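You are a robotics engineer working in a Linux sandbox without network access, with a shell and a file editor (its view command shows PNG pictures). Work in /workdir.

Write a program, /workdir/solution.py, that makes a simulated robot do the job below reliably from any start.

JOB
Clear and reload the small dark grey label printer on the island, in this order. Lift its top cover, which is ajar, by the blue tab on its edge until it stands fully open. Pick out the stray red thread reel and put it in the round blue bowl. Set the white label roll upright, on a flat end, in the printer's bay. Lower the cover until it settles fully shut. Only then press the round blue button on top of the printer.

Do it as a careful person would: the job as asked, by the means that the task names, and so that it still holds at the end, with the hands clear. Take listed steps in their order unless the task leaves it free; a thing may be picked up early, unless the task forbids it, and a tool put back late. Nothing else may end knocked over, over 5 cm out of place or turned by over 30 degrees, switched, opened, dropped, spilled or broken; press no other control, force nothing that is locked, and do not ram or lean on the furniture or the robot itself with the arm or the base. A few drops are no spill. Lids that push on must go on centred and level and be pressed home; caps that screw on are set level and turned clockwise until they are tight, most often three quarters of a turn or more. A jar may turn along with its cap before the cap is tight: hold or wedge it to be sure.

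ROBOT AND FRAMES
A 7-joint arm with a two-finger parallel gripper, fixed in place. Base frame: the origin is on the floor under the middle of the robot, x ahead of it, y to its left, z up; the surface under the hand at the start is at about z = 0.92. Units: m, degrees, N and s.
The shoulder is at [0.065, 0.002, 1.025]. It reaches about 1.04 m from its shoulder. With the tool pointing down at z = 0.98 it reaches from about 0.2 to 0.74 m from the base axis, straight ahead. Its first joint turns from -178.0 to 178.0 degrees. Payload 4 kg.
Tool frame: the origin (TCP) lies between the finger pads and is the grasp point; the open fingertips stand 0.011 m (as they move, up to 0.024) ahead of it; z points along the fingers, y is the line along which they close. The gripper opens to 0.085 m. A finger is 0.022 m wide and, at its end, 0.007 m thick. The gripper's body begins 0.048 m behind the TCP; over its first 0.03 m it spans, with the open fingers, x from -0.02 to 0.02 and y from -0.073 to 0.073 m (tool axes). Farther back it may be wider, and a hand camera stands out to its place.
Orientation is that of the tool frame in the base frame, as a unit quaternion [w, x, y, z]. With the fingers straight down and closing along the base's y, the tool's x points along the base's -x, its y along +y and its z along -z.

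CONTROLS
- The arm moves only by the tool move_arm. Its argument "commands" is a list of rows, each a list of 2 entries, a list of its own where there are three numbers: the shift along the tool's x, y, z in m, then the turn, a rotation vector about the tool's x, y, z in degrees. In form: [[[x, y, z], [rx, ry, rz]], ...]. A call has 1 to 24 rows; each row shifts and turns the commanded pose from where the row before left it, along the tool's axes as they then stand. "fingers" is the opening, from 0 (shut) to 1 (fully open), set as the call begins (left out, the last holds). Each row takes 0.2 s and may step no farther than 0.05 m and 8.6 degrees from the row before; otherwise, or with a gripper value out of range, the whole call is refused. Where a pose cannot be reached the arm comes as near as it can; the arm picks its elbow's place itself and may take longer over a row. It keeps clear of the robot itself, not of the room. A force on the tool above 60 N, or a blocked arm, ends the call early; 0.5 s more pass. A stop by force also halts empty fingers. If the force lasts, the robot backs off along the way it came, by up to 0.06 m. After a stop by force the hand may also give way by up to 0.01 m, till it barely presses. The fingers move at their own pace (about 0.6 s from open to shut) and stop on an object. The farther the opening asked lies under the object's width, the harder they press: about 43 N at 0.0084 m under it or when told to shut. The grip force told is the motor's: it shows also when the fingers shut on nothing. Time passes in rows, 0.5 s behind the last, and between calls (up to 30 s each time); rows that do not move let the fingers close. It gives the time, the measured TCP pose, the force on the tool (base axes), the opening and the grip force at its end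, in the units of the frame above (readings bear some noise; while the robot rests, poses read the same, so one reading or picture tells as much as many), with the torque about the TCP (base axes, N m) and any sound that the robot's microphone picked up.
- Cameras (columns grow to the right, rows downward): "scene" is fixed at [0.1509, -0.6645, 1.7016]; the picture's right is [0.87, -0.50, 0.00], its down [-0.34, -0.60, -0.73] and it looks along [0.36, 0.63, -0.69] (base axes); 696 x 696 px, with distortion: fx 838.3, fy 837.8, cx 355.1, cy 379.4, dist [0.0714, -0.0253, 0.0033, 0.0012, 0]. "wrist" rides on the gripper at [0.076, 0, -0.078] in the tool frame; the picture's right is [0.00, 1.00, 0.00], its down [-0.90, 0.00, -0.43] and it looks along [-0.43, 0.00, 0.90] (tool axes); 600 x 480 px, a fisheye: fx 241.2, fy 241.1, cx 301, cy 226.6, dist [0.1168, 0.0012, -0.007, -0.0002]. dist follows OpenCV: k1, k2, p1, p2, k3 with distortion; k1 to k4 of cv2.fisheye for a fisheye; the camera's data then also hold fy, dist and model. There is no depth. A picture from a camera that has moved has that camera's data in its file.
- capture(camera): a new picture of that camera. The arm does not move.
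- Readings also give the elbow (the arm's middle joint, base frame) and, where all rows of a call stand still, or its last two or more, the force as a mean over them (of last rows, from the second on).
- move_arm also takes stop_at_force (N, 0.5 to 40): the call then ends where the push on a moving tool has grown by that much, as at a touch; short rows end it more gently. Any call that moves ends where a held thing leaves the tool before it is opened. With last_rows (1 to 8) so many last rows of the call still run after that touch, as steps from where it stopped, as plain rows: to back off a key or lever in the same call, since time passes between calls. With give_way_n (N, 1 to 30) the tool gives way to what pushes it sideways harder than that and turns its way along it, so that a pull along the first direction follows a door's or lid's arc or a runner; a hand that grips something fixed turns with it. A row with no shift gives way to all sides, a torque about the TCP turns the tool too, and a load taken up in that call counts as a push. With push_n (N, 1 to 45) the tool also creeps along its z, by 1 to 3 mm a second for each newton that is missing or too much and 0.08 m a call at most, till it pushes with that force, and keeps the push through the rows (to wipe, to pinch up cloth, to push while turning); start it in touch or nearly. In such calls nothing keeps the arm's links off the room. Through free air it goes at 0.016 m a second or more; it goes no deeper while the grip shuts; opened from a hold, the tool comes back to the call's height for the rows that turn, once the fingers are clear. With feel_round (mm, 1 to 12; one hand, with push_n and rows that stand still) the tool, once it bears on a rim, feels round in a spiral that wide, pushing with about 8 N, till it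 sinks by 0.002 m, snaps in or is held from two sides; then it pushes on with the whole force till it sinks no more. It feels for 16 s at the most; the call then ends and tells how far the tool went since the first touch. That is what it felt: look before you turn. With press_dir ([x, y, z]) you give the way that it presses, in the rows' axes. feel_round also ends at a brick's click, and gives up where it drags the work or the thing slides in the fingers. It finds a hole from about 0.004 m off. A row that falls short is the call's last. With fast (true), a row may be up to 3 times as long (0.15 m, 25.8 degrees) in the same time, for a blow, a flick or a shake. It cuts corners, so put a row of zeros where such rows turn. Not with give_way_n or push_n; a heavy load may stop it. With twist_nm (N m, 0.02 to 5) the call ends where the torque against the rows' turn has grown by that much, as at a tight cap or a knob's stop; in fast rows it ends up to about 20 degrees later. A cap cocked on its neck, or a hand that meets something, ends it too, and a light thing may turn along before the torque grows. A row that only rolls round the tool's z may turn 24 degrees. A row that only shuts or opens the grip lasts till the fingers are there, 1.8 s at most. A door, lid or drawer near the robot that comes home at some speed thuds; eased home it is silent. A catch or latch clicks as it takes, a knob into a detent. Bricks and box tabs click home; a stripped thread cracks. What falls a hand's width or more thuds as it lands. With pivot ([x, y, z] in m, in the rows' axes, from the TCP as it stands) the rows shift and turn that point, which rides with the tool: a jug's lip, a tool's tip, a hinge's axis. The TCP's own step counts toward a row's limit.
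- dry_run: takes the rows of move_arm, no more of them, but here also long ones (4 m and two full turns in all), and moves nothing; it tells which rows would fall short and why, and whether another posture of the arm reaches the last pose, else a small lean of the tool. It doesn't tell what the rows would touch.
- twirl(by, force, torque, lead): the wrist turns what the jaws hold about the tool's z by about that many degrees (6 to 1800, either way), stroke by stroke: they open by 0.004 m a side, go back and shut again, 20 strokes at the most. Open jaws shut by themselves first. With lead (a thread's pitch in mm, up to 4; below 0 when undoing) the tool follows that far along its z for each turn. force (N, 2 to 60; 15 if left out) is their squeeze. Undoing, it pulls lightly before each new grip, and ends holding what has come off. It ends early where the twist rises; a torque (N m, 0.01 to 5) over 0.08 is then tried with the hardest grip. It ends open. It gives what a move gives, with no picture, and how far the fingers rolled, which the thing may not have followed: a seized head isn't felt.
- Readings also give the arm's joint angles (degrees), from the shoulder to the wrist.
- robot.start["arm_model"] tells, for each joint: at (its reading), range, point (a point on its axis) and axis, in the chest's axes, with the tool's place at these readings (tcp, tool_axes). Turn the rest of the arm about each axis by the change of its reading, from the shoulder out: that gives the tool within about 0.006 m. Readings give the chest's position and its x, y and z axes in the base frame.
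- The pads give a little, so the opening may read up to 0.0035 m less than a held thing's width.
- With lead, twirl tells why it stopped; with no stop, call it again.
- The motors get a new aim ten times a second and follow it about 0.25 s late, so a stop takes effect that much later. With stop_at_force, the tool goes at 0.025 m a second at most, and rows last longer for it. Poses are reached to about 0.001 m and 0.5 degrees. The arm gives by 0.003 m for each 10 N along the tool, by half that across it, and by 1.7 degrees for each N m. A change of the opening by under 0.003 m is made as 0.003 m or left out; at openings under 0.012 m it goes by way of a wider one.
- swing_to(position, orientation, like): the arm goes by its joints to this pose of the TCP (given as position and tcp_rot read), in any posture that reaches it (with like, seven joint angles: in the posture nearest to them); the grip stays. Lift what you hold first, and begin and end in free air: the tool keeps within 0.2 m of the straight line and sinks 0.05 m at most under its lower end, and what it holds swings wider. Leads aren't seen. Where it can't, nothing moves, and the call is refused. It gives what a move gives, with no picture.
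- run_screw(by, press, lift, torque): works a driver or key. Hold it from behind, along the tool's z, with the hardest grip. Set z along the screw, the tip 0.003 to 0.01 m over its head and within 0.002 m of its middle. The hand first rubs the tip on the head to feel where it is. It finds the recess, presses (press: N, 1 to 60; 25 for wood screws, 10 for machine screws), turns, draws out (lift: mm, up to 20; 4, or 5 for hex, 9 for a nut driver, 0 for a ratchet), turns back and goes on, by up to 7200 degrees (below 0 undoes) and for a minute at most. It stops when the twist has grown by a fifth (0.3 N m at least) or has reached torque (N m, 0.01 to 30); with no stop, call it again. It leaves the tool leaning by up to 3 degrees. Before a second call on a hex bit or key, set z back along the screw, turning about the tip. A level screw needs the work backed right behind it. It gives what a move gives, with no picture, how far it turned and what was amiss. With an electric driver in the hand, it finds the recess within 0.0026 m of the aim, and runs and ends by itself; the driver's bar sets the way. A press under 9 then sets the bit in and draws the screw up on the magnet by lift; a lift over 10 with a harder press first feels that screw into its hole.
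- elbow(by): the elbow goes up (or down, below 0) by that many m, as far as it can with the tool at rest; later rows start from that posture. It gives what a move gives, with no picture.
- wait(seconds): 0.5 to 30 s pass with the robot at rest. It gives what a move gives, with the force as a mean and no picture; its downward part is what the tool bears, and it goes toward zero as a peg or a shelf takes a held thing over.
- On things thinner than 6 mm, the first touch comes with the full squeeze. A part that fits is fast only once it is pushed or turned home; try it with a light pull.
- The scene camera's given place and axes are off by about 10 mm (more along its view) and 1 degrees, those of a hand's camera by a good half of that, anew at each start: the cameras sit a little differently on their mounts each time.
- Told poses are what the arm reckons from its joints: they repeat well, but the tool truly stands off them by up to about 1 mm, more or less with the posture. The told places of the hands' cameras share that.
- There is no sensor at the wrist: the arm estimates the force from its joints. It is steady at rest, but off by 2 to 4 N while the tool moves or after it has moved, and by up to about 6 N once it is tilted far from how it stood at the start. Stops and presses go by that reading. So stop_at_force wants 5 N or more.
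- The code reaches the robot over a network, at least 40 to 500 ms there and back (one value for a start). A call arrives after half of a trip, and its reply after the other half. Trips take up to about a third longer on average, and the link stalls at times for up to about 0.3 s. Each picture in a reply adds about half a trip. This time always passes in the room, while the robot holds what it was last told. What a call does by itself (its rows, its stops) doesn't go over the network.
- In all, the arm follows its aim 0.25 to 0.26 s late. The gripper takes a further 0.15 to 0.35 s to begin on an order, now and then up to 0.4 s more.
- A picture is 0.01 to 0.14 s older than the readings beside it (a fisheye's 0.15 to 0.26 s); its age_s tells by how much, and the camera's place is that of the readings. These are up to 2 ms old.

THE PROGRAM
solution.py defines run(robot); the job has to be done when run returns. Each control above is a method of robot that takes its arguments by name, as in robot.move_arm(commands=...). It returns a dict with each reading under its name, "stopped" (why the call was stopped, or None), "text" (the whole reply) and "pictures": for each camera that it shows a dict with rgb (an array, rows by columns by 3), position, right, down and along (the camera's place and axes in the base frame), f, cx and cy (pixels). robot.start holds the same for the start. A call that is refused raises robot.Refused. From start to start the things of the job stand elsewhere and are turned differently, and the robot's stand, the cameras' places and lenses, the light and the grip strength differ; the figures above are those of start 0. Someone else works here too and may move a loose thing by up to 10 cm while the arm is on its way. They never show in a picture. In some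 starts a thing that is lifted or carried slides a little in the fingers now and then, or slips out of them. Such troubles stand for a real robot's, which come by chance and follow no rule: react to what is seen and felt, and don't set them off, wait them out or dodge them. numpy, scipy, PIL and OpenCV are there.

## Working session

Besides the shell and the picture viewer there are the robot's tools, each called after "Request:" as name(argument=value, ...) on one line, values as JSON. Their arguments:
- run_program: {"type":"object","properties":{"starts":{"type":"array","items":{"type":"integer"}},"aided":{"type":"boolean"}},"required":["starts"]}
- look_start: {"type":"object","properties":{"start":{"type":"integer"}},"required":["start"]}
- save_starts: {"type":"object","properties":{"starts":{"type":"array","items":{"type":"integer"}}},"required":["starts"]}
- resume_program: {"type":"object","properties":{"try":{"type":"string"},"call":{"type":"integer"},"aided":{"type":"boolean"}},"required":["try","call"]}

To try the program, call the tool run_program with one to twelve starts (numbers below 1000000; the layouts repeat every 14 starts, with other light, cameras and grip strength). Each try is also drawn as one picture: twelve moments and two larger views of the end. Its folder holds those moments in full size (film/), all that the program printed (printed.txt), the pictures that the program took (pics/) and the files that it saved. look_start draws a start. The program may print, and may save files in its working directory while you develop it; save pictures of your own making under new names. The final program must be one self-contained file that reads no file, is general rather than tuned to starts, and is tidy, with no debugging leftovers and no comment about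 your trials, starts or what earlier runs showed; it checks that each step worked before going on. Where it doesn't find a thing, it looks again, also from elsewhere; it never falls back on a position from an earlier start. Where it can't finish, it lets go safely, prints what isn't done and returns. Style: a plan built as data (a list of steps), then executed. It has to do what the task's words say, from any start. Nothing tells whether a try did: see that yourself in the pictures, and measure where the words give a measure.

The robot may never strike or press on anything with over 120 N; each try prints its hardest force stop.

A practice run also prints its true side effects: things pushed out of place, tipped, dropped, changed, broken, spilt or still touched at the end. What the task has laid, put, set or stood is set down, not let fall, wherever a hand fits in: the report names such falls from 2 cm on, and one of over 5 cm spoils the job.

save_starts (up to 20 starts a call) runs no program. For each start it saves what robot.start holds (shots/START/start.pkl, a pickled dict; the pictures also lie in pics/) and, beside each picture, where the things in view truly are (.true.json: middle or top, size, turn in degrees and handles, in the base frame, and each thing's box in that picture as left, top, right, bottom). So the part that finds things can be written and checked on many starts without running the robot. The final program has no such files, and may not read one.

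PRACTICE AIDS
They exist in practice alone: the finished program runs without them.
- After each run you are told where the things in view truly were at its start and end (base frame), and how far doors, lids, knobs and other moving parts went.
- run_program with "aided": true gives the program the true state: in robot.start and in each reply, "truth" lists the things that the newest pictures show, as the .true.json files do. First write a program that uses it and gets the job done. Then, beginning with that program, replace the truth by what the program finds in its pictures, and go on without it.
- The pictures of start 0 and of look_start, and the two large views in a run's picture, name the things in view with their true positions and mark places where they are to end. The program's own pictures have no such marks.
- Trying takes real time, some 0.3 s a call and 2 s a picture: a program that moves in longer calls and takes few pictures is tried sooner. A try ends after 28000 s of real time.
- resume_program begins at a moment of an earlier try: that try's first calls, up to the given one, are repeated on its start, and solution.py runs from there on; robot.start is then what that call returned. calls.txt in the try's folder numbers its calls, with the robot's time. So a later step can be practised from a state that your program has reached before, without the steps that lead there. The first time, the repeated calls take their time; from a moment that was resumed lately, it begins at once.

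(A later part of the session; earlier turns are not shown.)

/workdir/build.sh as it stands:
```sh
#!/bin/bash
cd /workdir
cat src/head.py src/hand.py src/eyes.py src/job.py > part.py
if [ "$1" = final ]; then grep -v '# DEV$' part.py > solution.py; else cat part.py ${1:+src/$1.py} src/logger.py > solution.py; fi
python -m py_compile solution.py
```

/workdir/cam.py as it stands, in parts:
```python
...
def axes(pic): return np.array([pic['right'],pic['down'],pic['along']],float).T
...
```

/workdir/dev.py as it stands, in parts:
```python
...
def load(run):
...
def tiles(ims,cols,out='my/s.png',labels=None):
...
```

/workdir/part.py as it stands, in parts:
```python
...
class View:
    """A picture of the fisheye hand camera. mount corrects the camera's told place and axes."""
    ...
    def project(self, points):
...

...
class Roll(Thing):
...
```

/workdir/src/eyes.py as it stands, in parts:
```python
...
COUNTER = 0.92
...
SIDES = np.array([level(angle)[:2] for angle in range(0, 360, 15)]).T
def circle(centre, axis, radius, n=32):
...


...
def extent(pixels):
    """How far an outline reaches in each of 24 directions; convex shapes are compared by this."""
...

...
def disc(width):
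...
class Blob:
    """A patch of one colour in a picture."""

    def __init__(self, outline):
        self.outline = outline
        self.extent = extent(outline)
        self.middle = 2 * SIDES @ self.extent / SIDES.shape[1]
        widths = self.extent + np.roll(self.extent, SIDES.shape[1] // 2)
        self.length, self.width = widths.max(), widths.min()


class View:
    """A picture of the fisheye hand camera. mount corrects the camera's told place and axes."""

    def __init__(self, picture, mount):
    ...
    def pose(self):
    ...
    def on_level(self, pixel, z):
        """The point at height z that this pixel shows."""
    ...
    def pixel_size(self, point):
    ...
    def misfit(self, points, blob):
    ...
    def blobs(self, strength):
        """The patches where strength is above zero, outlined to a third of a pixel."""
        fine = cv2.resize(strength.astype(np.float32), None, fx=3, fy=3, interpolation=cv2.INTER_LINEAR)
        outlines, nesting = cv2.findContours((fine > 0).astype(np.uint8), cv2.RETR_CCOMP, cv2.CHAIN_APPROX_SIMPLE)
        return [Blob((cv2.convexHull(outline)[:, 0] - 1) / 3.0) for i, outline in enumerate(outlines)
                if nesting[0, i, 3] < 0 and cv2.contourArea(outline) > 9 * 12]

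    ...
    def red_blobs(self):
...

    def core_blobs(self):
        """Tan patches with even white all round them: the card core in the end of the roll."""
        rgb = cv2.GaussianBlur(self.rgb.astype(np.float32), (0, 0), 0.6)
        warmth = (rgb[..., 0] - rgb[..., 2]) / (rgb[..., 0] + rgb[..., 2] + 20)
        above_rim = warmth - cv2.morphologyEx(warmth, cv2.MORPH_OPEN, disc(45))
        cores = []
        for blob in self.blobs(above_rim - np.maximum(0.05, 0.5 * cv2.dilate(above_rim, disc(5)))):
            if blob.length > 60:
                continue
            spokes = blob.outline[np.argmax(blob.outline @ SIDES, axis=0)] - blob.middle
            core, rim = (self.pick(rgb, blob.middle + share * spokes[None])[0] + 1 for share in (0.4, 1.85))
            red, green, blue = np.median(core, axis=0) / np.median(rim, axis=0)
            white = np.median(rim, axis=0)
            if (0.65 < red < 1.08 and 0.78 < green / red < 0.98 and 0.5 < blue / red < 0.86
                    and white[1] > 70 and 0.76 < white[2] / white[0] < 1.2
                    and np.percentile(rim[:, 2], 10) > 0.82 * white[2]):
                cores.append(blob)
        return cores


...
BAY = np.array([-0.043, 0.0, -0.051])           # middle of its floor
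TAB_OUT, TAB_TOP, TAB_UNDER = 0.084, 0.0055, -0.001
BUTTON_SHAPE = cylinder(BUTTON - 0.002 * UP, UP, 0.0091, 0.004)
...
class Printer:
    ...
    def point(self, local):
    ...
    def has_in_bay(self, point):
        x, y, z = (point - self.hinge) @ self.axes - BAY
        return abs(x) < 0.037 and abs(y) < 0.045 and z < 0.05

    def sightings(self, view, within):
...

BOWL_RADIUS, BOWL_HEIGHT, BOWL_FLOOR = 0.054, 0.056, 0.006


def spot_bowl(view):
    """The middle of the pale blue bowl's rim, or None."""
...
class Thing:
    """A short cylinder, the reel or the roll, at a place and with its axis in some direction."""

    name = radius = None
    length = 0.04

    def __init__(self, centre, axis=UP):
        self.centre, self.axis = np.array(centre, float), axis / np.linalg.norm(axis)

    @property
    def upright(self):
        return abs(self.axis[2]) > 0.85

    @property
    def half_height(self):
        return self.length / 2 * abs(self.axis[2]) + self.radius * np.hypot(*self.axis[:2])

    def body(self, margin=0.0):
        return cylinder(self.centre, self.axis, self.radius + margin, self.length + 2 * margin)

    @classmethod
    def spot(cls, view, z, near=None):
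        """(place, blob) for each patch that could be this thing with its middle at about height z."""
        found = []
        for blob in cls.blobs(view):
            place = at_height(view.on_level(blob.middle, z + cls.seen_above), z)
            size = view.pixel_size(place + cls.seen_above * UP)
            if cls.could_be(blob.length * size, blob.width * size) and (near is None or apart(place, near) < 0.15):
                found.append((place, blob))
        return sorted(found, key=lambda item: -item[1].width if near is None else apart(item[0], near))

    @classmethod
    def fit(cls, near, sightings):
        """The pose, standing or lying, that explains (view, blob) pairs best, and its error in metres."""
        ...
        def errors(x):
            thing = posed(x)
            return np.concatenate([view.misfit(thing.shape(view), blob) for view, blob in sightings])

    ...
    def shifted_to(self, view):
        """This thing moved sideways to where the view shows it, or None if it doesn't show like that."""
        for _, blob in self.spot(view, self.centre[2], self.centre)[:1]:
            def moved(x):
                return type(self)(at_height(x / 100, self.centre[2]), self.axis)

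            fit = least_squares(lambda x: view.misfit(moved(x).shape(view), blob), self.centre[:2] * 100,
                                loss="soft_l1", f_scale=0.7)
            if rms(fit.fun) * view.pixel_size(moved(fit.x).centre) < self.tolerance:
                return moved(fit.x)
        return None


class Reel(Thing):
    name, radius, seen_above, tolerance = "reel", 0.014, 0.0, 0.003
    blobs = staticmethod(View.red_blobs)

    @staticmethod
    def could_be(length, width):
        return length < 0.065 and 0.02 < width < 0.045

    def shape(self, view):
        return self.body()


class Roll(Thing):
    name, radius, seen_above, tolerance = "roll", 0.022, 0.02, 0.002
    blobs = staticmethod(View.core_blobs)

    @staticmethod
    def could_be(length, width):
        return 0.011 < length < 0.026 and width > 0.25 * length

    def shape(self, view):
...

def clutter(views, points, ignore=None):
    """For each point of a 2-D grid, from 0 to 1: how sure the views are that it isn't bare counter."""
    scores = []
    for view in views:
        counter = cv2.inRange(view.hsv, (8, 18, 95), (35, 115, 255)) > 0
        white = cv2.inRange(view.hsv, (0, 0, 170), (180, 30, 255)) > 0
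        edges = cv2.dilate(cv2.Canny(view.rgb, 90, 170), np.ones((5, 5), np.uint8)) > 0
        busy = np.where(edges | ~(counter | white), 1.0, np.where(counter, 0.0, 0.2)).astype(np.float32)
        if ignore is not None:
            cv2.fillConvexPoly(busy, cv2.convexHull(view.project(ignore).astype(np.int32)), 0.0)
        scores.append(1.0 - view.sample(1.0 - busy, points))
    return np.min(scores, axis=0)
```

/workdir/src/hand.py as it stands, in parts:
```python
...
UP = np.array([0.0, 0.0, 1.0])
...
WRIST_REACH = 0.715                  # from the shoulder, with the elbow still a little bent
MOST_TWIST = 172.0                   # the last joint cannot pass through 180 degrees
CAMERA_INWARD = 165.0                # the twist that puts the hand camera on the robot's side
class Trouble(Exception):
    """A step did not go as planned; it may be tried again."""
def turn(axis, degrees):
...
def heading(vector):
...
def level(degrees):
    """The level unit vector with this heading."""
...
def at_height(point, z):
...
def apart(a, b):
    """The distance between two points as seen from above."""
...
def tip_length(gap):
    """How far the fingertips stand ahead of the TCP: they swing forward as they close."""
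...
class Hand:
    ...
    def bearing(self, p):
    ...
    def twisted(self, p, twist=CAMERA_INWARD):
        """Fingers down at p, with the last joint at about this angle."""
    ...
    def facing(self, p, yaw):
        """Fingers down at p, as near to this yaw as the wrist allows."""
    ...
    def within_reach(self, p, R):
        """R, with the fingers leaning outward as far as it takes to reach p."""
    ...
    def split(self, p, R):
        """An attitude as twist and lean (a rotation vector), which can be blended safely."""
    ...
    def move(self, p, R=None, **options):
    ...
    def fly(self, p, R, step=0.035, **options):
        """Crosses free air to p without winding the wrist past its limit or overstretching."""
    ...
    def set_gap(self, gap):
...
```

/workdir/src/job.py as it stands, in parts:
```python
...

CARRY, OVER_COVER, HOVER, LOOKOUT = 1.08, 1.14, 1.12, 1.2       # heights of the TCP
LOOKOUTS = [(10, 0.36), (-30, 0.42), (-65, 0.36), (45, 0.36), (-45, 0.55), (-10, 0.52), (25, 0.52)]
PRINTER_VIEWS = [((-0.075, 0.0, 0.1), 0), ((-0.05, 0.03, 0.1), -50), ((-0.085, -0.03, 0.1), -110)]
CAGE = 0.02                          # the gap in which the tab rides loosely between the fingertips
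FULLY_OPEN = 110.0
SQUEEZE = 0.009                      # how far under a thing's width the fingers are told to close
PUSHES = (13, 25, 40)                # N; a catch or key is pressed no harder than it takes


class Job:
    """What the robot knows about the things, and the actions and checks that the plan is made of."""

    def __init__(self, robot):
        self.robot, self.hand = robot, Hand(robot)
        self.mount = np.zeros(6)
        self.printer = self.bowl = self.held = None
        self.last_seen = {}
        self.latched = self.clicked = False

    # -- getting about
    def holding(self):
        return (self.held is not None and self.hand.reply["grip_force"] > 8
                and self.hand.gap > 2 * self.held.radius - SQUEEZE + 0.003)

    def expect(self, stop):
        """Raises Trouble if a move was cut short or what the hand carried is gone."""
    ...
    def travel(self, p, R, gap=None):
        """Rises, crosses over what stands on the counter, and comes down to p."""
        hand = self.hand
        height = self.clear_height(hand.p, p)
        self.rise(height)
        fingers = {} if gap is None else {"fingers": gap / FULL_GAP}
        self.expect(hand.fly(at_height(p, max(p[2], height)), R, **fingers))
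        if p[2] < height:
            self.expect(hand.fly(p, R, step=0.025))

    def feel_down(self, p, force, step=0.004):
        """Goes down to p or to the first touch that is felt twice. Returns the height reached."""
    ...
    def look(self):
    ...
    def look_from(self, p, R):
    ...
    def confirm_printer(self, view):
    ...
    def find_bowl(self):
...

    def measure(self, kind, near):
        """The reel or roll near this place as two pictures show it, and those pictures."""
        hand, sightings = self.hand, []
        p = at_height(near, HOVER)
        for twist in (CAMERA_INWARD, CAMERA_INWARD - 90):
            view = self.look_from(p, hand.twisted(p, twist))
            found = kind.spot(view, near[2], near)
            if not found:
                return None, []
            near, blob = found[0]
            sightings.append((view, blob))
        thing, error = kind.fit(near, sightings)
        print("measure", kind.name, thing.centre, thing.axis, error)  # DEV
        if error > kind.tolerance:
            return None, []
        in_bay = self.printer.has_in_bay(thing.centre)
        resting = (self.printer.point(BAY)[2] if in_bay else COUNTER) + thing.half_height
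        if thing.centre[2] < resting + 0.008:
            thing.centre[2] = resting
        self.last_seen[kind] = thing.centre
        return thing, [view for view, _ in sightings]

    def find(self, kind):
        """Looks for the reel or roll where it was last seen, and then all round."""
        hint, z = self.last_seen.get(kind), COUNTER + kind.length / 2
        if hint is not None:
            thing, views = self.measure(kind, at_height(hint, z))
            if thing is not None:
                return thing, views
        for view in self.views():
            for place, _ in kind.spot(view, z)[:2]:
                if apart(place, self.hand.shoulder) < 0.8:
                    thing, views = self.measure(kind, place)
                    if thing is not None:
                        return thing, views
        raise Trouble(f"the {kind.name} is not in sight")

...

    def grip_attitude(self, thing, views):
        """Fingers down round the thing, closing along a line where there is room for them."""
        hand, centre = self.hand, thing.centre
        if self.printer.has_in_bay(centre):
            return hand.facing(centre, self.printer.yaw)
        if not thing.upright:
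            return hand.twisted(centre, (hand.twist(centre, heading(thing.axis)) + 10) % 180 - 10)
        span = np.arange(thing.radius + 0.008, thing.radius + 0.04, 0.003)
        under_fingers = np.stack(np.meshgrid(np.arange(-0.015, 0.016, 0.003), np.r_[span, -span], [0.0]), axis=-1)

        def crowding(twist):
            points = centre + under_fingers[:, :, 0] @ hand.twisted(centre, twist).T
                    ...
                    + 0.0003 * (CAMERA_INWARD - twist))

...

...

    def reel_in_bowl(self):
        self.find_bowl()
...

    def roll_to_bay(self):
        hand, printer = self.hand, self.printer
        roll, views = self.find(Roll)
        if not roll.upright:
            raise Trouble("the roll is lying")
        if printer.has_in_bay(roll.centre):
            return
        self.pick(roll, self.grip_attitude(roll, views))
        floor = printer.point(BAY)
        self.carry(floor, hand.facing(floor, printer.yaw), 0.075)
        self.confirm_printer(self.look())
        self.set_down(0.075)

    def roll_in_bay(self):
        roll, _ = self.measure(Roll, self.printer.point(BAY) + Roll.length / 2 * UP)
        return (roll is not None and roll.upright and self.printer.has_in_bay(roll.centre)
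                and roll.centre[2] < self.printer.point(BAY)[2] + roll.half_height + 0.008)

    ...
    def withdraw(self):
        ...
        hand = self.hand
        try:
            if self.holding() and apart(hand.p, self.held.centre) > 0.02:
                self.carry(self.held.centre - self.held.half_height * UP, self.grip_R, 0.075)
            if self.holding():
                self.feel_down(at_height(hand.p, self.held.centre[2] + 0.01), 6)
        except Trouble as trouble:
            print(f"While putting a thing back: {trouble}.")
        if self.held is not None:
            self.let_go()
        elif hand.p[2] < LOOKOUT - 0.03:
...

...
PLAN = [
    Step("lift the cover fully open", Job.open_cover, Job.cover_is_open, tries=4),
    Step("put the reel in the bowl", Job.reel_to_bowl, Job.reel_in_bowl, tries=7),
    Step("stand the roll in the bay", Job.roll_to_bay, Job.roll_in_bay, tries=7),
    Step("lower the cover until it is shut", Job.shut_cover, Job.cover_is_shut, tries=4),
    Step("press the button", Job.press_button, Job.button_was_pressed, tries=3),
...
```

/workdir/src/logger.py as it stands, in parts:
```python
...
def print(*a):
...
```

View /workdir/my/s.png

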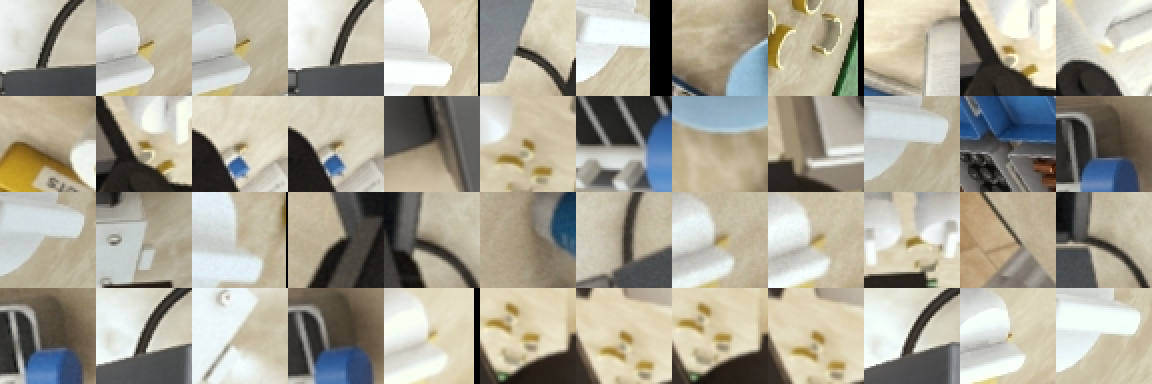

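```bash
cd /workdir; python - <<'E'
s=open('src/eyes.py').read()
old=s[s.index('            red, green, blue = np.median(core, axis=0) / np.median(rim'):s.index('                cores.append(blob)')]
new='''            white = np.median(rim, axis=0)
            red, green, blue = np.median(core, axis=0) / white
            tan = 0.65 < red < 1.02 and 0.78 < green / red < 0.97 and 0.5 < blue / red < 0.83
            even = np.ptp(rim[:, 2] / rim[:, 0]) < 0.12 and np.abs(rim[:, 2] / white[2] - 1).max() < 0.2
            if tan and even and white[1] > 70 and 0.76 < white[2] / white[0] < 1.2:
'''
s=s.replace(old,new)
open('src/eyes.py','w').write(s)

s=open('src/job.py').read()
s=s.replace("CARRY, OVER_COVER, HOVER, LOOKOUT = 1.08, 1.14, 1.12, 1.2 ","CARRY, OVER_COVER, HOVER, LOOKOUT = 1.06, 1.14, 1.12, 1.2 ")
s=s.replace('''CAGE = 0.02 ''','''FROM_ABOVE = [(CAMERA_INWARD, 0.0), (CAMERA_INWARD - 90, 0.0)]     # twist, and how far to stand back
FROM_ASIDE = [(CAMERA_INWARD - turned, 0.07) for turned in (135, 90, 45, 0)]
CAGE = 0.02 ''')
s=s.replace('''PUSHES = (13''','''DESCENT = 0.075                      # the last stretch down, gone by feel
PUSHES = (13''')
s=s.replace('''        self.printer = self.bowl = self.held = None
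''','''        self.printer = self.bowl = self.held = self.taken_at = None
''')
s=s.replace('''        self.expect(hand.fly(at_height(p, max(p[2], height)), R, **fingers))
''','''        self.expect(hand.fly(at_height(p, max(p[2], height)), R, step=0.02 if self.held else 0.035, **fingers))
''')

old=s[s.index('    def measure(self, kind, near):'):s.index('    def find(self, kind):')]
new='''    def sight(self, kind, near, angles):
        """(view, blob) for those of these views that show the thing, and about where it is."""
        hand, sightings, aim = self.hand, [], near
        for twist, back in angles:
            R = hand.twisted(aim, twist)
            p = at_height(aim + back * R[:, 0], HOVER - back / 2)
            if apart(p, hand.shoulder) < NEAREST:
                p = at_height(hand.shoulder + NEAREST * level(hand.bearing(p)), p[2])
            view = self.look_from(p, hand.twisted(p, np.clip(hand.twist(p, heading(-R[:, 0])), 0, MOST_TWIST))
                                  if back else R)
            for near, blob in kind.spot(view, near[2], near)[:1]:
                sightings.append((view, blob))
        return sightings, near

    def measure(self, kind, near):
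        """The reel or roll near this place, and the pictures that show it. Lying, it needs side views."""
        sightings = []
        for angles in (FROM_ABOVE, FROM_ASIDE):
            more, near = self.sight(kind, near, angles)
            sightings = more if len(more) >= 2 else sightings + more
            if len(sightings) >= 2:
                thing, error = kind.fit(near, sightings)
                print("measure", kind.name, thing.centre, thing.axis, len(sightings), error)  # DEV
                if error < kind.tolerance and (thing.upright or kind is Reel or angles is FROM_ASIDE):
                    break
        else:
            return None, []
        in_bay = self.printer.has_in_bay(thing.centre)
        resting = (self.printer.point(BAY)[2] if in_bay else COUNTER) + thing.half_height
        if thing.centre[2] < resting + 0.006:
            thing.centre[2] = resting
        self.last_seen[kind] = thing.centre
        return thing, [view for view, _ in sightings]

'''
s=s.replace(old,new)

old=s[s.index('    def grip_attitude(self'):s.index('    def reel_in_bowl')]
new='''    def choose_grip(self, thing, views):
        """Where and how to grip: the line of closing along which the fingers have the most room."""
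        hand, printer, centre = self.hand, self.printer, thing.centre
        in_bay = printer.has_in_bay(centre)
        along = hand.twist(centre, printer.yaw if thing.upright else heading(thing.axis))
        grips = []
        for turned in range(0, 180, 15 if thing.upright else 90):
            twist = min((along - turned + 2) % 180 - 2, MOST_TWIST)
            R = hand.twisted(centre, twist)
            endwise = not thing.upright and turned == 90
            width = thing.length if endwise else 2 * thing.radius
            gap = width + (0.012 if in_bay else 0.024)
            if in_bay:
                taken = np.abs(R.T @ printer.axes)[:2, :2].T @ [0.012, gap / 2 + 0.012]
                off = ((centre - printer.point(BAY)) @ printer.axes)[:2]
                over = np.maximum(np.abs(off) + taken - BAY_HALF, 0.0)
                shift = printer.axes[:, :2] @ (-np.sign(off) * np.minimum(over, np.abs(off)))
                crowding = 30 * np.linalg.norm(over)
            else:
                span = width / 2 + np.arange(0.008, 0.04, 0.003)
                patch = np.stack(np.meshgrid(np.arange(-0.015, 0.016, 0.003), np.r_[span, -span], [0.0]), axis=-1)
                shift = np.zeros(3)
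                crowding = np.mean([clutter(views, centre + patch[:, :, 0] @ R.T + rise * UP, thing.body(0.004))
                                    for rise in (-0.01, 0.01, 0.03)])
            cost = crowding + 0.0003 * (MOST_TWIST - twist) + 0.2 * endwise
            grips.append((cost, Grip(R, width, gap, shift - (0.0 if thing.upright else 0.007) * UP, endwise)))
        print("crowding", [round(float(cost), 2) for cost, _ in grips])  # DEV
        return min(grips, key=lambda item: item[0])[1]

    def pick(self, thing, grip, lean=0.0):
        """Grips the thing round its middle and lifts it. lean turns the fingers outward, for reach."""
        hand = self.hand
        R = turn(np.cross(level(hand.bearing(thing.centre)), UP), lean) @ grip.R
        R = hand.within_reach(thing.centre + 0.02 * UP, R)
        offset = grip.shift - tip_length(grip.width) * R[:, 2]
        self.travel(thing.centre + offset + 0.05 * UP, R, gap=grip.gap)
        seen = thing.shifted_to(self.look())
        print("pick", None if seen is None else seen.centre)  # DEV
        if thing.upright and (seen is None or apart(seen.centre, thing.centre) > 0.012):
            raise Trouble(f"the {thing.name} is not where it was")
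        p = thing.centre + offset
        if thing.upright and apart(seen.centre, thing.centre) > 0.004:
            thing, p = seen, seen.centre + offset
            self.expect(hand.move(at_height(p, hand.p[2])))
        if self.feel_down(p, 8, step=0.005) > p[2] + 0.008:
            raise Trouble(f"the fingers met something on the way down to the {thing.name}")
        hand.set_gap(grip.width - SQUEEZE)
        self.held, self.grip, self.taken_at = thing, grip, (hand.p, hand.R)
        if not self.holding():
            raise Trouble(f"the fingers didn't get hold of the {thing.name}")
        self.rise(CARRY)

    def lane(self, goal):
        """Corners of a way to goal over the bare counter before the printer, not over other things."""
        printer = self.printer
        start, end, bowl = ((point - printer.hinge) @ printer.axes for point in (self.hand.p, goal, self.bowl))
        x = -0.17
        if type(self.held) is Roll and abs(bowl[0] - x) < 0.09 and (bowl[1] - start[1]) * (end[1] - bowl[1]) > 0:
            x = bowl[0] - 0.09
        if abs(start[1] - end[1]) < 0.1:
            return []
        return [at_height(printer.point((x, point[1], 0.0)), CARRY) for point in (start, end) if point[0] > x]

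    def carry(self, floor, R):
        """Brings the held thing over floor, standing as it stood, with the hand turned like R."""
        hand, (taken_p, taken_R) = self.hand, self.taken_at
        spin = turn(UP, heading(R[:, 1]) - heading(taken_R[:, 1]))
        p = floor + (self.held.half_height + DESCENT) * UP + spin @ (taken_p - self.held.centre) * [0, 0, 1]
        R = hand.within_reach(p - DESCENT * UP, spin @ taken_R)
        p -= tip_length(self.grip.width) * R[:, 2] * [1, 1, 0]
        for corner in self.lane(p):
            self.travel(corner, turn(UP, hand.bearing(corner) - hand.bearing(p)) @ R)
        self.travel(p, R)

    def set_down(self):
        """Lowers the held thing until it bears on what lies under it, and lets go."""
        due = self.hand.p - DESCENT * UP
        reached = self.feel_down(due - 0.01 * UP, 6)
        print("set_down", reached - due[2], self.hand.reply["force"])  # DEV
        if reached > due[2] + 0.02:
            raise Trouble(f"the {self.held.name} met something on the way down")
        self.let_go()

    def let_go(self):
        hand, self.held = self.hand, None
        hand.set_gap(self.grip.width + 0.01)
        hand.fly(hand.p + 0.045 * UP, hand.R, step=0.01)

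    def free_place(self):
        """Bare counter before the printer, with room to its right for the hand lying low."""
        hand, printer = self.hand, self.printer
        p = at_height(printer.point((-0.27, -0.12, 0.0)), LOOKOUT)
        view = self.look_from(p, hand.twisted(p))
        room = np.stack(np.meshgrid(np.arange(-0.06, 0.061, 0.005), np.arange(-0.15, 0.051, 0.005), [0.0]), axis=-1)
        places = [at_height(printer.point((-0.3, y, 0.0)), COUNTER) for y in (-0.1, -0.05, 0.0, 0.05, -0.15, -0.2)]
        return min(places, key=lambda place: round(clutter([view], place + room[:, :, 0] @ printer.axes.T).mean(), 2))

    def stand_up(self, roll, views):
        """Takes a lying roll to a free place and tips it there until it settles on its end."""
        hand, place, grip = self.hand, self.free_place(), self.choose_grip(roll, views)
        self.pick(roll, grip)
        self.carry(place, hand.twisted(place, 90))
        if not grip.endwise:
            R = turn(level(hand.bearing(place)), TIP_OVER) @ hand.twisted(place, 90)
            middle = place + (np.hypot(roll.radius, roll.length / 2) + DESCENT) * UP
            self.expect(hand.fly(middle - (tip_length(grip.width) + grip.shift[2]) * R[:, 2], R))
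        self.set_down()
        hand.fly(at_height(hand.p, HOVER), hand.R)

    def reel_to_bowl(self):
        self.last_seen.setdefault(Reel, self.printer.point(BAY))
        self.find_bowl()
        reel, views = self.find(Reel)
        if apart(reel.centre, self.bowl) < BOWL_RADIUS:
            return
        grip = self.choose_grip(reel, views)
        camera_inward = self.hand.split(reel.centre, grip.R)[0] > 150
        self.pick(reel, grip, lean=12.0 if camera_inward else 0.0)
        for _ in range(4):
            self.carry(at_height(self.bowl, COUNTER + BOWL_FLOOR), self.hand.twisted(self.bowl))
            seen = spot_bowl(self.look())
            print("bowl held", seen)  # DEV
            if seen is None:
                self.find_bowl()
            elif apart(seen, self.bowl) > 0.005:
                self.bowl = seen
            else:
                return self.set_down()
        raise Trouble("the bowl is not where it was")

'''
s=s.replace(old,new)
old=s[s.index('    def roll_to_bay'):s.index('    def roll_in_bay')]
new='''    def roll_to_bay(self):
        roll, views = self.find(Roll)
        for _ in range(2):
            if not roll.upright:
                self.stand_up(roll, views)
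                roll, views = self.find(Roll)
        if not roll.upright:
            raise Trouble("the roll is still lying")
        if not self.printer.has_in_bay(roll.centre):
            floor = self.printer.point(BAY)
            self.pick(roll, self.choose_grip(roll, views))
            self.carry(floor, self.hand.facing(floor, self.printer.yaw))
            self.confirm_printer(self.look())
            self.set_down()

'''
s=s.replace(old,new)
old=s[s.index('            if self.holding() and apart(hand.p'):s.index('        except Trouble as trouble:\n            print(f"While')]
new='''            if self.holding():
                p, R = self.taken_at
                if apart(hand.p, p) > 0.02:
                    self.travel(p + DESCENT * UP, R)
                self.feel_down(at_height(hand.p, p[2] - 0.01), 6)
'''
s=s.replace(old,new)
s=s.replace('''                and self.hand.gap > 2 * self.held.radius - SQUEEZE + 0.003)''','''                and self.hand.gap > self.grip.width - SQUEEZE + 0.003)''')
s=s.replace("self.held = self.taken_at = None","self.held = self.grip = self.taken_at = None")
s=s.replace('''

class Job:''','''TIP_OVER = 62.0                      # degrees; raised this far, a lying roll falls onto its end

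Grip = namedtuple("Grip", "R width gap shift endwise")


class Job:''')
s=s.replace("is pressed no harder than it takes\n\n","is pressed no harder than it takes\n") if False else s
open('src/job.py','w').write(s)

s=open('src/eyes.py').read()
s=s.replace('''TAB_OUT, TAB_TOP''','''BAY_HALF = np.array([0.037, 0.045])
TAB_OUT, TAB_TOP''',1)
s=s.replace('''        x, y, z = (point - self.hinge) @ self.axes - BAY
        return abs(x) < 0.037 and abs(y) < 0.045 and z < 0.05
''','''        offset = (point - self.hinge) @ self.axes - BAY
        return bool(np.all(np.abs(offset[:2]) < BAY_HALF) and offset[2] < 0.05)
''')
open('src/eyes.py','w').write(s)
s=open('src/hand.py').read()
s=s.replace('''MOST_TWIST = 172.0 ''','''NEAREST = 0.2                        # how near the tool may come to the first joint's axis
MOST_TWIST = 172.0 ''')
open('src/hand.py','w').write(s)
E
sed -n 1,22p src/job.py
cat > src/lay.py <<'E'


# dev harness: lay the roll on its side somewhere before the roll step (first pass only)
_roll_to_bay=Job.roll_to_bay
def lay_then(self):
    if not getattr(self,'laid',False):
        self.laid=True; hand=self.hand
        rng=np.random.default_rng(int(abs(self.mount[0])*1e7))
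        roll,views=self.find(Roll)
        grip=self.choose_grip(roll,views); self.pick(roll,grip)
        place=self.printer.point((-0.3+rng.uniform(-.02,.04),rng.uniform(-.25,-0.05),0)); place[2]=COUNTER
        self.carry(place,hand.twisted(place,90))
        R=turn(level(hand.bearing(place)),62)@hand.twisted(place,90)
        hand.fly(place+(0.03+DESCENT)*UP-0.022*R[:,2],R); self.set_down(); hand.fly(at_height(hand.p,HOVER),hand.R)
        roll,views=self.find(Roll); print('Laid',roll.centre,roll.axis)
        if not roll.upright:
            grip=self.choose_grip(roll,views); self.pick(roll,grip)
            self.carry(place,hand.twisted(place,rng.uniform(0,170))); self.set_down()
    _roll_to_bay(self)
PLAN[2]=PLAN[2]._replace(act=lay_then)
E
./build.sh lay
```

```text
# ---------------------------------------------------------------- the job

CARRY, OVER_COVER, HOVER, LOOKOUT = 1.06, 1.14, 1.12, 1.2       # heights of the TCP
LOOKOUTS = [(10, 0.36), (-30, 0.42), (-65, 0.36), (45, 0.36), (-45, 0.55), (-10, 0.52), (25, 0.52)]
PRINTER_VIEWS = [((-0.075, 0.0, 0.1), 0), ((-0.05, 0.03, 0.1), -50), ((-0.085, -0.03, 0.1), -110)]
FROM_ABOVE = [(CAMERA_INWARD, 0.0), (CAMERA_INWARD - 90, 0.0)]     # twist, and how far to stand back
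FROM_ASIDE = [(CAMERA_INWARD - turned, 0.07) for turned in (135, 90, 45, 0)]
CAGE = 0.02                          # the gap in which the tab rides loosely between the fingertips
FULLY_OPEN = 110.0
SQUEEZE = 0.009                      # how far under a thing's width the fingers are told to close
DESCENT = 0.075                      # the last stretch down, gone by feel
PUSHES = (13, 25, 40)                # N; a catch or key is pressed no harder than it takes
TIP_OVER = 62.0                      # degrees; raised this far, a lying roll falls onto its end

Grip = namedtuple("Grip", "R width gap shift endwise")


class Job:
    """What the robot knows about the things, and the actions and checks that the plan is made of."""
```

Request:
run_program(starts=[60,69], aided=true)

```text
start 60: the program ran to its end; ended at 800 s after 463 calls; force stops 0; side effects: label roll tipped; picture: runs/009_start60/film.png
truly, at the start (base frame, m): printer lid middle [0.612, 0.04, 1.001], turned to 25.0 degrees (shut 0.0, open 110.0); red thread reel middle [0.607, 0.04, 0.952], turned 0.0 degrees; dessert coupe middle [0.449, -0.296, 0.948], turned 90.0 degrees; label roll middle [0.376, -0.438, 0.94], turned 86.0 degrees; print button middle [0.544, 0.01, 0.984], slid to -0.0 (shut 0.0, open 0.003); ejector knob middle [0.6, -0.106, 0.978], turned to 0.0 degrees (shut 0.0, open 360.0); module cover middle [0.604, -0.305, 0.972], turned to -0.0 degrees (shut 0.0, open 120.0); ice maker module middle [0.6, -0.22, 0.945], turned 90.0 degrees; right module screw middle [0.63, -0.272, 0.977], turned to -0.0 degrees (shut 0.0, open 1080.0); label printer middle [0.54, 0.04, 0.95], turned -90.0 degrees; left module screw middle [0.63, -0.338, 0.977], turned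 to -0.0 degrees (shut 0.0, open 1080.0); spare flare nut middle [0.329, -0.535, 0.932], turned -14.0 degrees; spare flare nut middle [0.361, -0.535, 0.932], turned 1.0 degrees; spare flare nut middle [0.392, -0.535, 0.932], turned -10.0 degrees
truly, at the end (base frame, m): printer lid middle [0.664, 0.04, 1.022], turned to 109.5 degrees (shut 0.0, open 110.0); red thread reel middle [0.449, -0.294, 0.946], turned -48.0 degrees; dessert coupe middle [0.449, -0.296, 0.948], turned 90.0 degrees; label roll middle [0.331, -0.111, 0.942], turned -18.0 degrees; print button middle [0.544, 0.01, 0.984], slid to -0.0 (shut 0.0, open 0.003); ejector knob middle [0.6, -0.106, 0.978], turned to 0.0 degrees (shut 0.0, open 360.0); label printer middle [0.54, 0.04, 0.95], turned -90.0 degrees; ice maker module middle [0.6, -0.22, 0.945], turned 90.0 degrees; module cover middle [0.604, -0.305, 0.972], turned to -0.0 degrees (shut 0.0, open 120.0)
truly, parts that move: printer lid turns from 0 (shut) to 110 (open) degrees: 25 at the start, 25 to 110 on the way, 109.5 at the end; print button slides from 0 (shut) to 3 (open) mm: -0 at the start, -0 to -0 on the way, -0 at the end; ejector knob turns from 0 (shut) to 360 (open) degrees: 0 at the start, 0 to 0 on the way, 0 at the end; module cover turns from 0 (shut) to 120 (open) degrees: -0 at the start, -0 to -0 on the way, -0 at the end; right module screw turns from 0 (shut) to 1080 (open) degrees: -0 at the start, -0 to -0 on the way, -0 at the end; left module screw turns from 0 (shut) to 1080 (open) degrees: -0 at the start, -0 to -0 on the way, -0 at the end; top island storage drawer slides from 0 (shut) to 455 (open) mm: 0 at the start, 0 to 0 on the way, 0 at the end; heat gun trigger slides from 0 (shut) to 7 (open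) mm: -0 at the start, -0 to -0 on the way, -0 at the end
Trying to stand the roll in the bay: the roll is not in sight.
Trying to stand the roll in the bay: the roll is not in sight.
Trying to stand the roll in the bay: the roll is not in sight.
Trying to stand the roll in the bay: the roll is not in sight.
Trying to stand the roll in the bay: the roll is not in sight.
Trying to stand the roll in the bay: the roll is not in sight.
Trying to stand the roll in the bay: the roll is not in sight.
Not done: stand the roll in the bay; lower the cover until it is shut; press the button.

start 69: the program ran to its end; ended at 256 s after 142 calls; force stops 0; side effects: none; picture: runs/009_start69/film.png
truly, at the start (base frame, m): printer lid middle [0.612, 0.04, 1.001], turned to 25.0 degrees (shut 0.0, open 110.0); red thread reel middle [0.607, 0.04, 0.952], turned 0.0 degrees; dessert coupe middle [0.6, -0.42, 0.948], turned 0.0 degrees; label roll middle [0.311, -0.219, 0.94], turned -138.0 degrees; print button middle [0.544, 0.01, 0.984], slid to -0.0 (shut 0.0, open 0.003); label printer middle [0.54, 0.04, 0.95], turned -90.0 degrees; ejector knob middle [0.6, -0.106, 0.978], turned to 0.0 degrees (shut 0.0, open 360.0); ice maker module middle [0.6, -0.22, 0.945], turned 90.0 degrees; right module screw middle [0.63, -0.272, 0.977], turned to -0.0 degrees (shut 0.0, open 1080.0); module cover middle [0.604, -0.305, 0.972], turned to -0.0 degrees (shut 0.0, open 120.0); battery charger middle [0.6, 0.27, 0.94], turned -90.0 degrees; label printer cord middle [0.711, 0.135, 0.928]
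truly, at the end (base frame, m): printer lid middle [0.608, 0.04, 0.983], turned to -0.0 degrees (shut 0.0, open 110.0); red thread reel middle [0.6, -0.419, 0.946], turned -45.0 degrees; dessert coupe middle [0.6, -0.42, 0.948], turned 0.0 degrees; print button middle [0.544, 0.01, 0.984], slid to -0.0 (shut 0.0, open 0.003); label printer middle [0.54, 0.04, 0.95], turned -90.0 degrees; ejector knob middle [0.6, -0.106, 0.978], turned to 0.0 degrees (shut 0.0, open 360.0); label printer cord middle [0.711, 0.135, 0.928]; label printer plug middle [0.778, 0.17, 0.99], turned -90.0 degrees; new water filter middle [0.82, 0.04, 1.005], turned 0.0 degrees; new water filter middle [0.82, -0.03, 1.005], turned 0.0 degrees; battery charger middle [0.6, 0.27, 0.94], turned -90.0 degrees; new water filter middle [0.82, -0.1, 1.005], turned 0.0 degrees; battery charger plug middle [0.778, 0.275, 0.99], turned -90.0 degrees; steel polish cap middle [0.82, -0.2, 1.142], turned -90.0 degrees; ice maker module middle [0.6, -0.22, 0.945], turned 90.0 degrees; right module screw middle [0.63, -0.272, 0.977], turned to -0.0 degrees (shut 0.0, open 1080.0)
truly, parts that move: printer lid turns from 0 (shut) to 110 (open) degrees: 25 at the start, -0 to 110 on the way, -0 at the end; print button slides from 0 (shut) to 3 (open) mm: -0 at the start, -0 to 2.6 on the way, -0 at the end; ejector knob turns from 0 (shut) to 360 (open) degrees: 0 at the start, 0 to 0 on the way, 0 at the end; right module screw turns from 0 (shut) to 1080 (open) degrees: -0 at the start, -0 to -0 on the way, -0 at the end; module cover turns from 0 (shut) to 120 (open) degrees: -0 at the start, -0 to -0 on the way, -0 at the end; left module screw turns from 0 (shut) to 1080 (open) degrees: -0 at the start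, -0 to -0 on the way, -0 at the end
Trying to stand the roll in the bay: the roll is not where it was.
```

```bash
cd /workdir; grep -E "lay_then>(fly|set_down)|>> set_down" runs/009_start60/log.txt | cut -c1-220; cat > t_lie.py <<'E'
from dev import *
from part import *
import re
run='runs/009_start60'; L=open(run+'/log.txt').read()
m=np.array(re.search(r'>> fit \[(.*?)\] (\S+) (\S+) \d+ \S+ \[(.*?)\]',L)[4].split(),float)
S=load(run); k0=max(k for k,s in enumerate(S) if 'lay_then>pick' in s['tag'])+1
c=np.array([0.331,-0.111,0.942]); ims=[];labs=[]
for k,s in list(enumerate(S))[k0:k0+14]:
    v=View(s,m); u=v.project(c).astype(int)
    if not(20<u[0]<580 and 0<u[1]<440): continue
    im=np.pad(v.rgb,((45,45),(45,45),(0,0)))[u[1]:u[1]+90,u[0]:u[0]+90]
    ims.append(cv2.resize(im,None,fx=2,fy=2,interpolation=cv2.INTER_CUBIC)); labs.append(f"{k} {len(Roll.spot(v,0.94,c))} {s['tag'][-5:]}")
tiles(ims,6,labels=labs)
E
python t_lie.py
```

```text
   >> set_down 0.00029999999999996696 [-1.3, 2.1, 1.7]
#82 lay_then>fly 11 t 171.9 [0.3253, -0.1173, 1.0353] F [1.3, 1.3, 0.6] gap 0.0439 38.2 q [-57, 27, 12, 108, -40, 100, 154] 
#83 lay_then>set_down>feel_down>move 22 s=6.00 t 177.2 [0.3263, -0.117, 0.9588] F [-0.6, 1.2, 1.8] gap 0.0439 38.2 q [-57, 36, 12, 112, -41, 91, 163] stopped in row 22: the force on the tool changed by as much 
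   >> set_down -0.0015000000000001679 [-0.6, 1.2, 1.8]
#84 lay_then>set_down>let_go>set_gap 3 f=0.64 t 179.3 [0.3263, -0.1171, 0.9587] F [-0.7, 1.4, 1.1] gap 0.0544 0.0 q [-57, 36, 12, 112, -41, 91, 163] 
#85 lay_then>set_down>let_go>fly 5 t 181.3 [0.3257, -0.117, 1.0037] F [-0.6, 2.7, 0.7] gap 0.0544 0.1 q [-57, 30, 12, 110, -40, 96, 158] 
#86 lay_then>fly 4 t 183.1 [0.326, -0.1171, 1.1202] F [-1.2, 0.8, 1.3] gap 0.0544 0.0 q [-56, 20, 11, 100, -41, 111, 144] 
```

View /workdir/my/s.png

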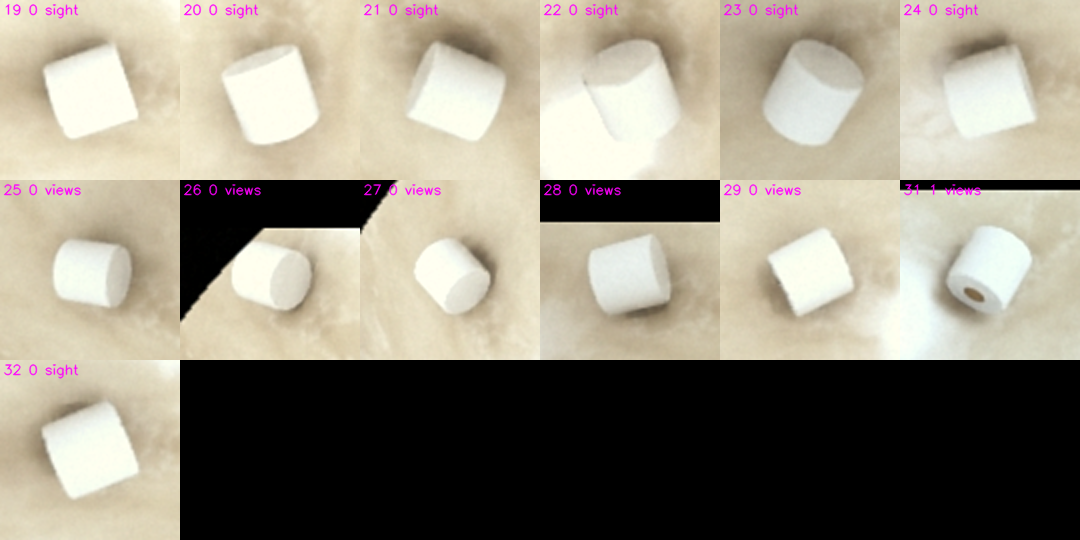

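```bash
cd /workdir; python - <<'E'
s=open('src/eyes.py').read()
s=s.replace('''    def __init__(self, outline):
        self.outline = outline
''','''    def __init__(self, outline):
        self.outline, self.is_core = cv2.convexHull(outline.astype(np.float32))[:, 0].astype(float), False
        self.filled = cv2.contourArea(outline.astype(np.float32)) / cv2.contourArea(self.outline.astype(np.float32))
''').replace("self.extent = extent(outline)","self.extent = extent(self.outline)")
s=s.replace("Blob((cv2.convexHull(outline)[:, 0] - 1) / 3.0)","Blob((outline[:, 0] - 1) / 3.0)")
s=s.replace('''        self.length, self.width = widths.max(), widths.min()
''','''        self.length, self.width = widths.max(), widths.min()

    def spokes(self):
        return self.outline[np.argmax(self.outline @ SIDES, axis=0)] - self.middle
''')
old=s[s.index('    def core_blobs(self):'):s.index('        above_rim =')]
new='''    def warmth(self):
        """The smoothed picture, and how much redder than blue it is."""
        rgb = cv2.GaussianBlur(self.rgb.astype(np.float32), (0, 0), 0.6)
        return rgb, (rgb[..., 0] - rgb[..., 2]) / (rgb[..., 0] + rgb[..., 2] + 20)

    def white_blobs(self):
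        """Solid white patches with crisp edges, which the glare on the counter lacks."""
        (rgb, warmth), patches = self.warmth(), []
        for limit in (0.06, 0.04, 0.02):
            white = np.minimum(np.minimum(limit - warmth, warmth + 0.09), (rgb[..., 1] - 125) / 500)
            for blob in self.blobs(cv2.morphologyEx(white, cv2.MORPH_OPEN, disc(5))):
                if blob.filled < 0.9 or any(np.all(blob.middle @ SIDES < patch.extent) for patch in patches):
                    continue
                spokes = blob.spokes()
                step = 2.0 * spokes / np.linalg.norm(spokes, axis=1, keepdims=True)
                inner, outer = (self.pick(rgb, blob.middle + (spokes + side * step)[None])[0] for side in (-1, 1))
                if np.percentile(inner[:, 2] - outer[:, 2], 25) > 18:
                    patches.append(blob)
        return patches

    def core_blobs(self):
        """Tan patches with even white all round them: the card core in one end of the roll."""
        rgb, warmth = self.warmth()
'''
s=s.replace(old,new)
s=s.replace('''            spokes = blob.outline[np.argmax(blob.outline @ SIDES, axis=0)] - blob.middle
            core, rim = (self.pick(rgb, blob.middle + share * spokes[None])[0] + 1 for share in (0.4, 1.85))
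''','''            core, rim = (self.pick(rgb, blob.middle + share * blob.spokes()[None])[0] + 1 for share in (0.4, 1.85))
''')
s=s.replace('''                cores.append(blob)
''','''                blob.is_core = True
                cores.append(blob)
''')
s=s.replace('''            place = at_height(view.on_level(blob.middle, z + cls.seen_above), z)
            size = view.pixel_size(place + cls.seen_above * UP)
            if cls.could_be(blob.length * size, blob.width * size) and (near is None or apart(place, near) < 0.15):
                found.append((place, blob))
        return sorted(found, key=lambda item: -item[1].width if near is None else apart(item[0], near))
''','''            place = view.on_level(blob.middle, z + cls.length / 2 * blob.is_core)
            size = view.pixel_size(place)
            longest, narrowest, widest = (0.026, 0.003, 0.024) if blob.is_core else cls.sizes
            if (blob.length * size < longest and narrowest < blob.width * size < widest
                    and blob.length * size > 0.011 and (near is None or apart(place, near) < 0.15)):
                found.append((at_height(place, z), blob))
        return sorted(found, key=lambda item: (not item[1].is_core,
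                                               -item[1].width if near is None else apart(item[0], near)))
''')
s=s.replace("view.misfit(thing.shape(view), blob) for","thing.misfit(view, blob) for").replace("view.misfit(moved(x).shape(view), blob)","moved(x).misfit(view, blob)")
s=s.replace('''    @classmethod
    def spot(cls''','''    def misfit(self, view, blob):
        if not blob.is_core:
            return view.misfit(self.body(), blob)
        end = np.sign(self.axis @ (view.pose()[0] - self.centre)) * self.length / 2
        return view.misfit(circle(self.centre + end * self.axis, self.axis, CORE_RADIUS), blob)

    @classmethod
    def spot(cls''')
old=s[s.index('class Reel(Thing):'):s.index('def clutter')]
new='''class Reel(Thing):
    name, radius, sizes = "reel", 0.014, (0.065, 0.02, 0.045)

    @staticmethod
    def blobs(view):
        return view.red_blobs()


class Roll(Thing):
    name, radius, sizes = "roll", 0.022, (0.08, 0.034, 0.066)

    @staticmethod
    def blobs(view):
        cores = view.core_blobs()
        return cores + [blob for blob in view.white_blobs()
                        if not any(np.all(core.extent < blob.extent) for core in cores)]


'''
s=s.replace(old,new)
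s=s.replace('''    name = radius = None
    length = 0.04
''','''    name = radius = None
    sizes = None                     # of its outline: the greatest length, the least and greatest width
    length, tolerance = 0.04, 0.003
''')
s=s.replace("BOWL_RADIUS, BOWL_HEIGHT, BOWL_FLOOR = 0.054, 0.056, 0.006\n","BOWL_RADIUS, BOWL_HEIGHT, BOWL_FLOOR = 0.054, 0.056, 0.006\nCORE_RADIUS = 0.008\n")
open('src/eyes.py','w').write(s)
E
./build.sh
cat > t_lie.py <<'E'
from dev import *
from part import *
import re,time
def mount(run): return np.array(re.search(r'>> fit \[(.*?)\] (\S+) (\S+) \d+ \S+ \[(.*?)\]',open(run+'/log.txt').read())[4].split(),float)
run='runs/009_start60'; m=mount(run)
S=load(run); k0=max(k for k,s in enumerate(S) if 'lay_then>pick' in s['tag'])+1
c=np.array([0.331,-0.111,0.942]); ims=[];labs=[]; si={}
def crop(v,c,f,lab):
    u=v.project(c).astype(int)
    im=cv2.resize(np.pad(v.rgb,((45,45),(45,45),(0,0)))[u[1]:u[1]+90,u[0]:u[0]+90],None,fx=2,fy=2,interpolation=cv2.INTER_CUBIC)
    for b in f: cv2.polylines(im,[((b.outline-u+45.5)*2).astype(np.int32)],True,(255,0,0),1)
    ims.append(im); labs.append(lab)
for k,s in list(enumerate(S))[k0:k0+13]:
    v=View(s,m); u=v.project(c).astype(int); t=time.time(); f=Roll.spot(v,0.94); t=time.time()-t
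    if not(20<u[0]<580 and 0<u[1]<440): continue
    for p,b in f:
        if apart(p,c)<0.03: si[k]=(v,b)
    crop(v,c,[b for _,b in f],f"{k} {len(f)}")
print(t)
for ks in ([19,20],[21,22,23,24],[19,20,21,22,23,24],[25,31]):
    th,e=Roll.fit(c+0.004,[si[k] for k in ks if k in si]); print(ks,(th.centre-c)*1000,round(heading(th.axis)),th.upright,round(e*1000,1))
# upright rolls by their white body alone
for run in sorted(glob.glob('runs/008_*'))[:12:2]:
    m=mount(run); V=[View(s,m) for s in load(run) if 'measure' in s['tag'] and 'roll' in s['tag']]
    for pair in (V[:2],V[-2:]):
        f=[(v,Roll.spot(v,0.94)) for v in pair]
        if not all(x[1] for x in f): continue
        t0,_=Roll.fit(f[0][1][0][0],[(v,x[0][1]) for v,x in f])
        w=[(v,b) for v in pair for b in v.white_blobs() if np.linalg.norm(b.middle-v.project(t0.centre))<15]
        crop(pair[0],t0.centre,[b for v,b in w if v is pair[0]],run[-2:])
        if len(w)==2: th,e=Roll.fit(t0.centre,w); print(run,np.round((th.centre-t0.centre)*1000,1),th.upright,round(e*1000,1))
        else: print(run,len(w))
tiles(ims,8,labels=labs)
E
python t_lie.py
```

```text
0.19719576835632324
[19, 20] [-0.2608 -0.9443 -2.1729] 72 False 1.2
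[21, 22, 23, 24] [-0.5783 -1.9022 -1.605 ] 0 True 4.5
[19, 20, 21, 22, 23, 24] [-0.4356 -1.2671 -0.3441] 71 False 2.9
[25, 31] [ 1.3206 -1.2546 -1.3051] 64 False 2.0
runs/008_start60 [ 0.6 -0.1  3.6] True 1.1
runs/008_start60 [ 0.4 -0.1  4. ] True 1.1
runs/008_start62 [ 0.  -0.2  1.5] True 1.3
runs/008_start62 [ 0.1 -0.  -1.2] True 3.9
runs/008_start64 [-0.1 -0.1  1.4] True 2.1
runs/008_start64 [-0.1  0.   0.7] True 3.8
runs/008_start66 [1.4 0.8 8.9] True 3.3
runs/008_start66 [0.1 0.1 0.8] True 3.6
runs/008_start68 1
runs/008_start68 [ 0.2 -0.1 -0.3] True 4.3
runs/008_start70 [ 0.3 -0.2  3.6] True 1.5
runs/008_start70 [ 0.1 -0.   0.3] True 3.3
```

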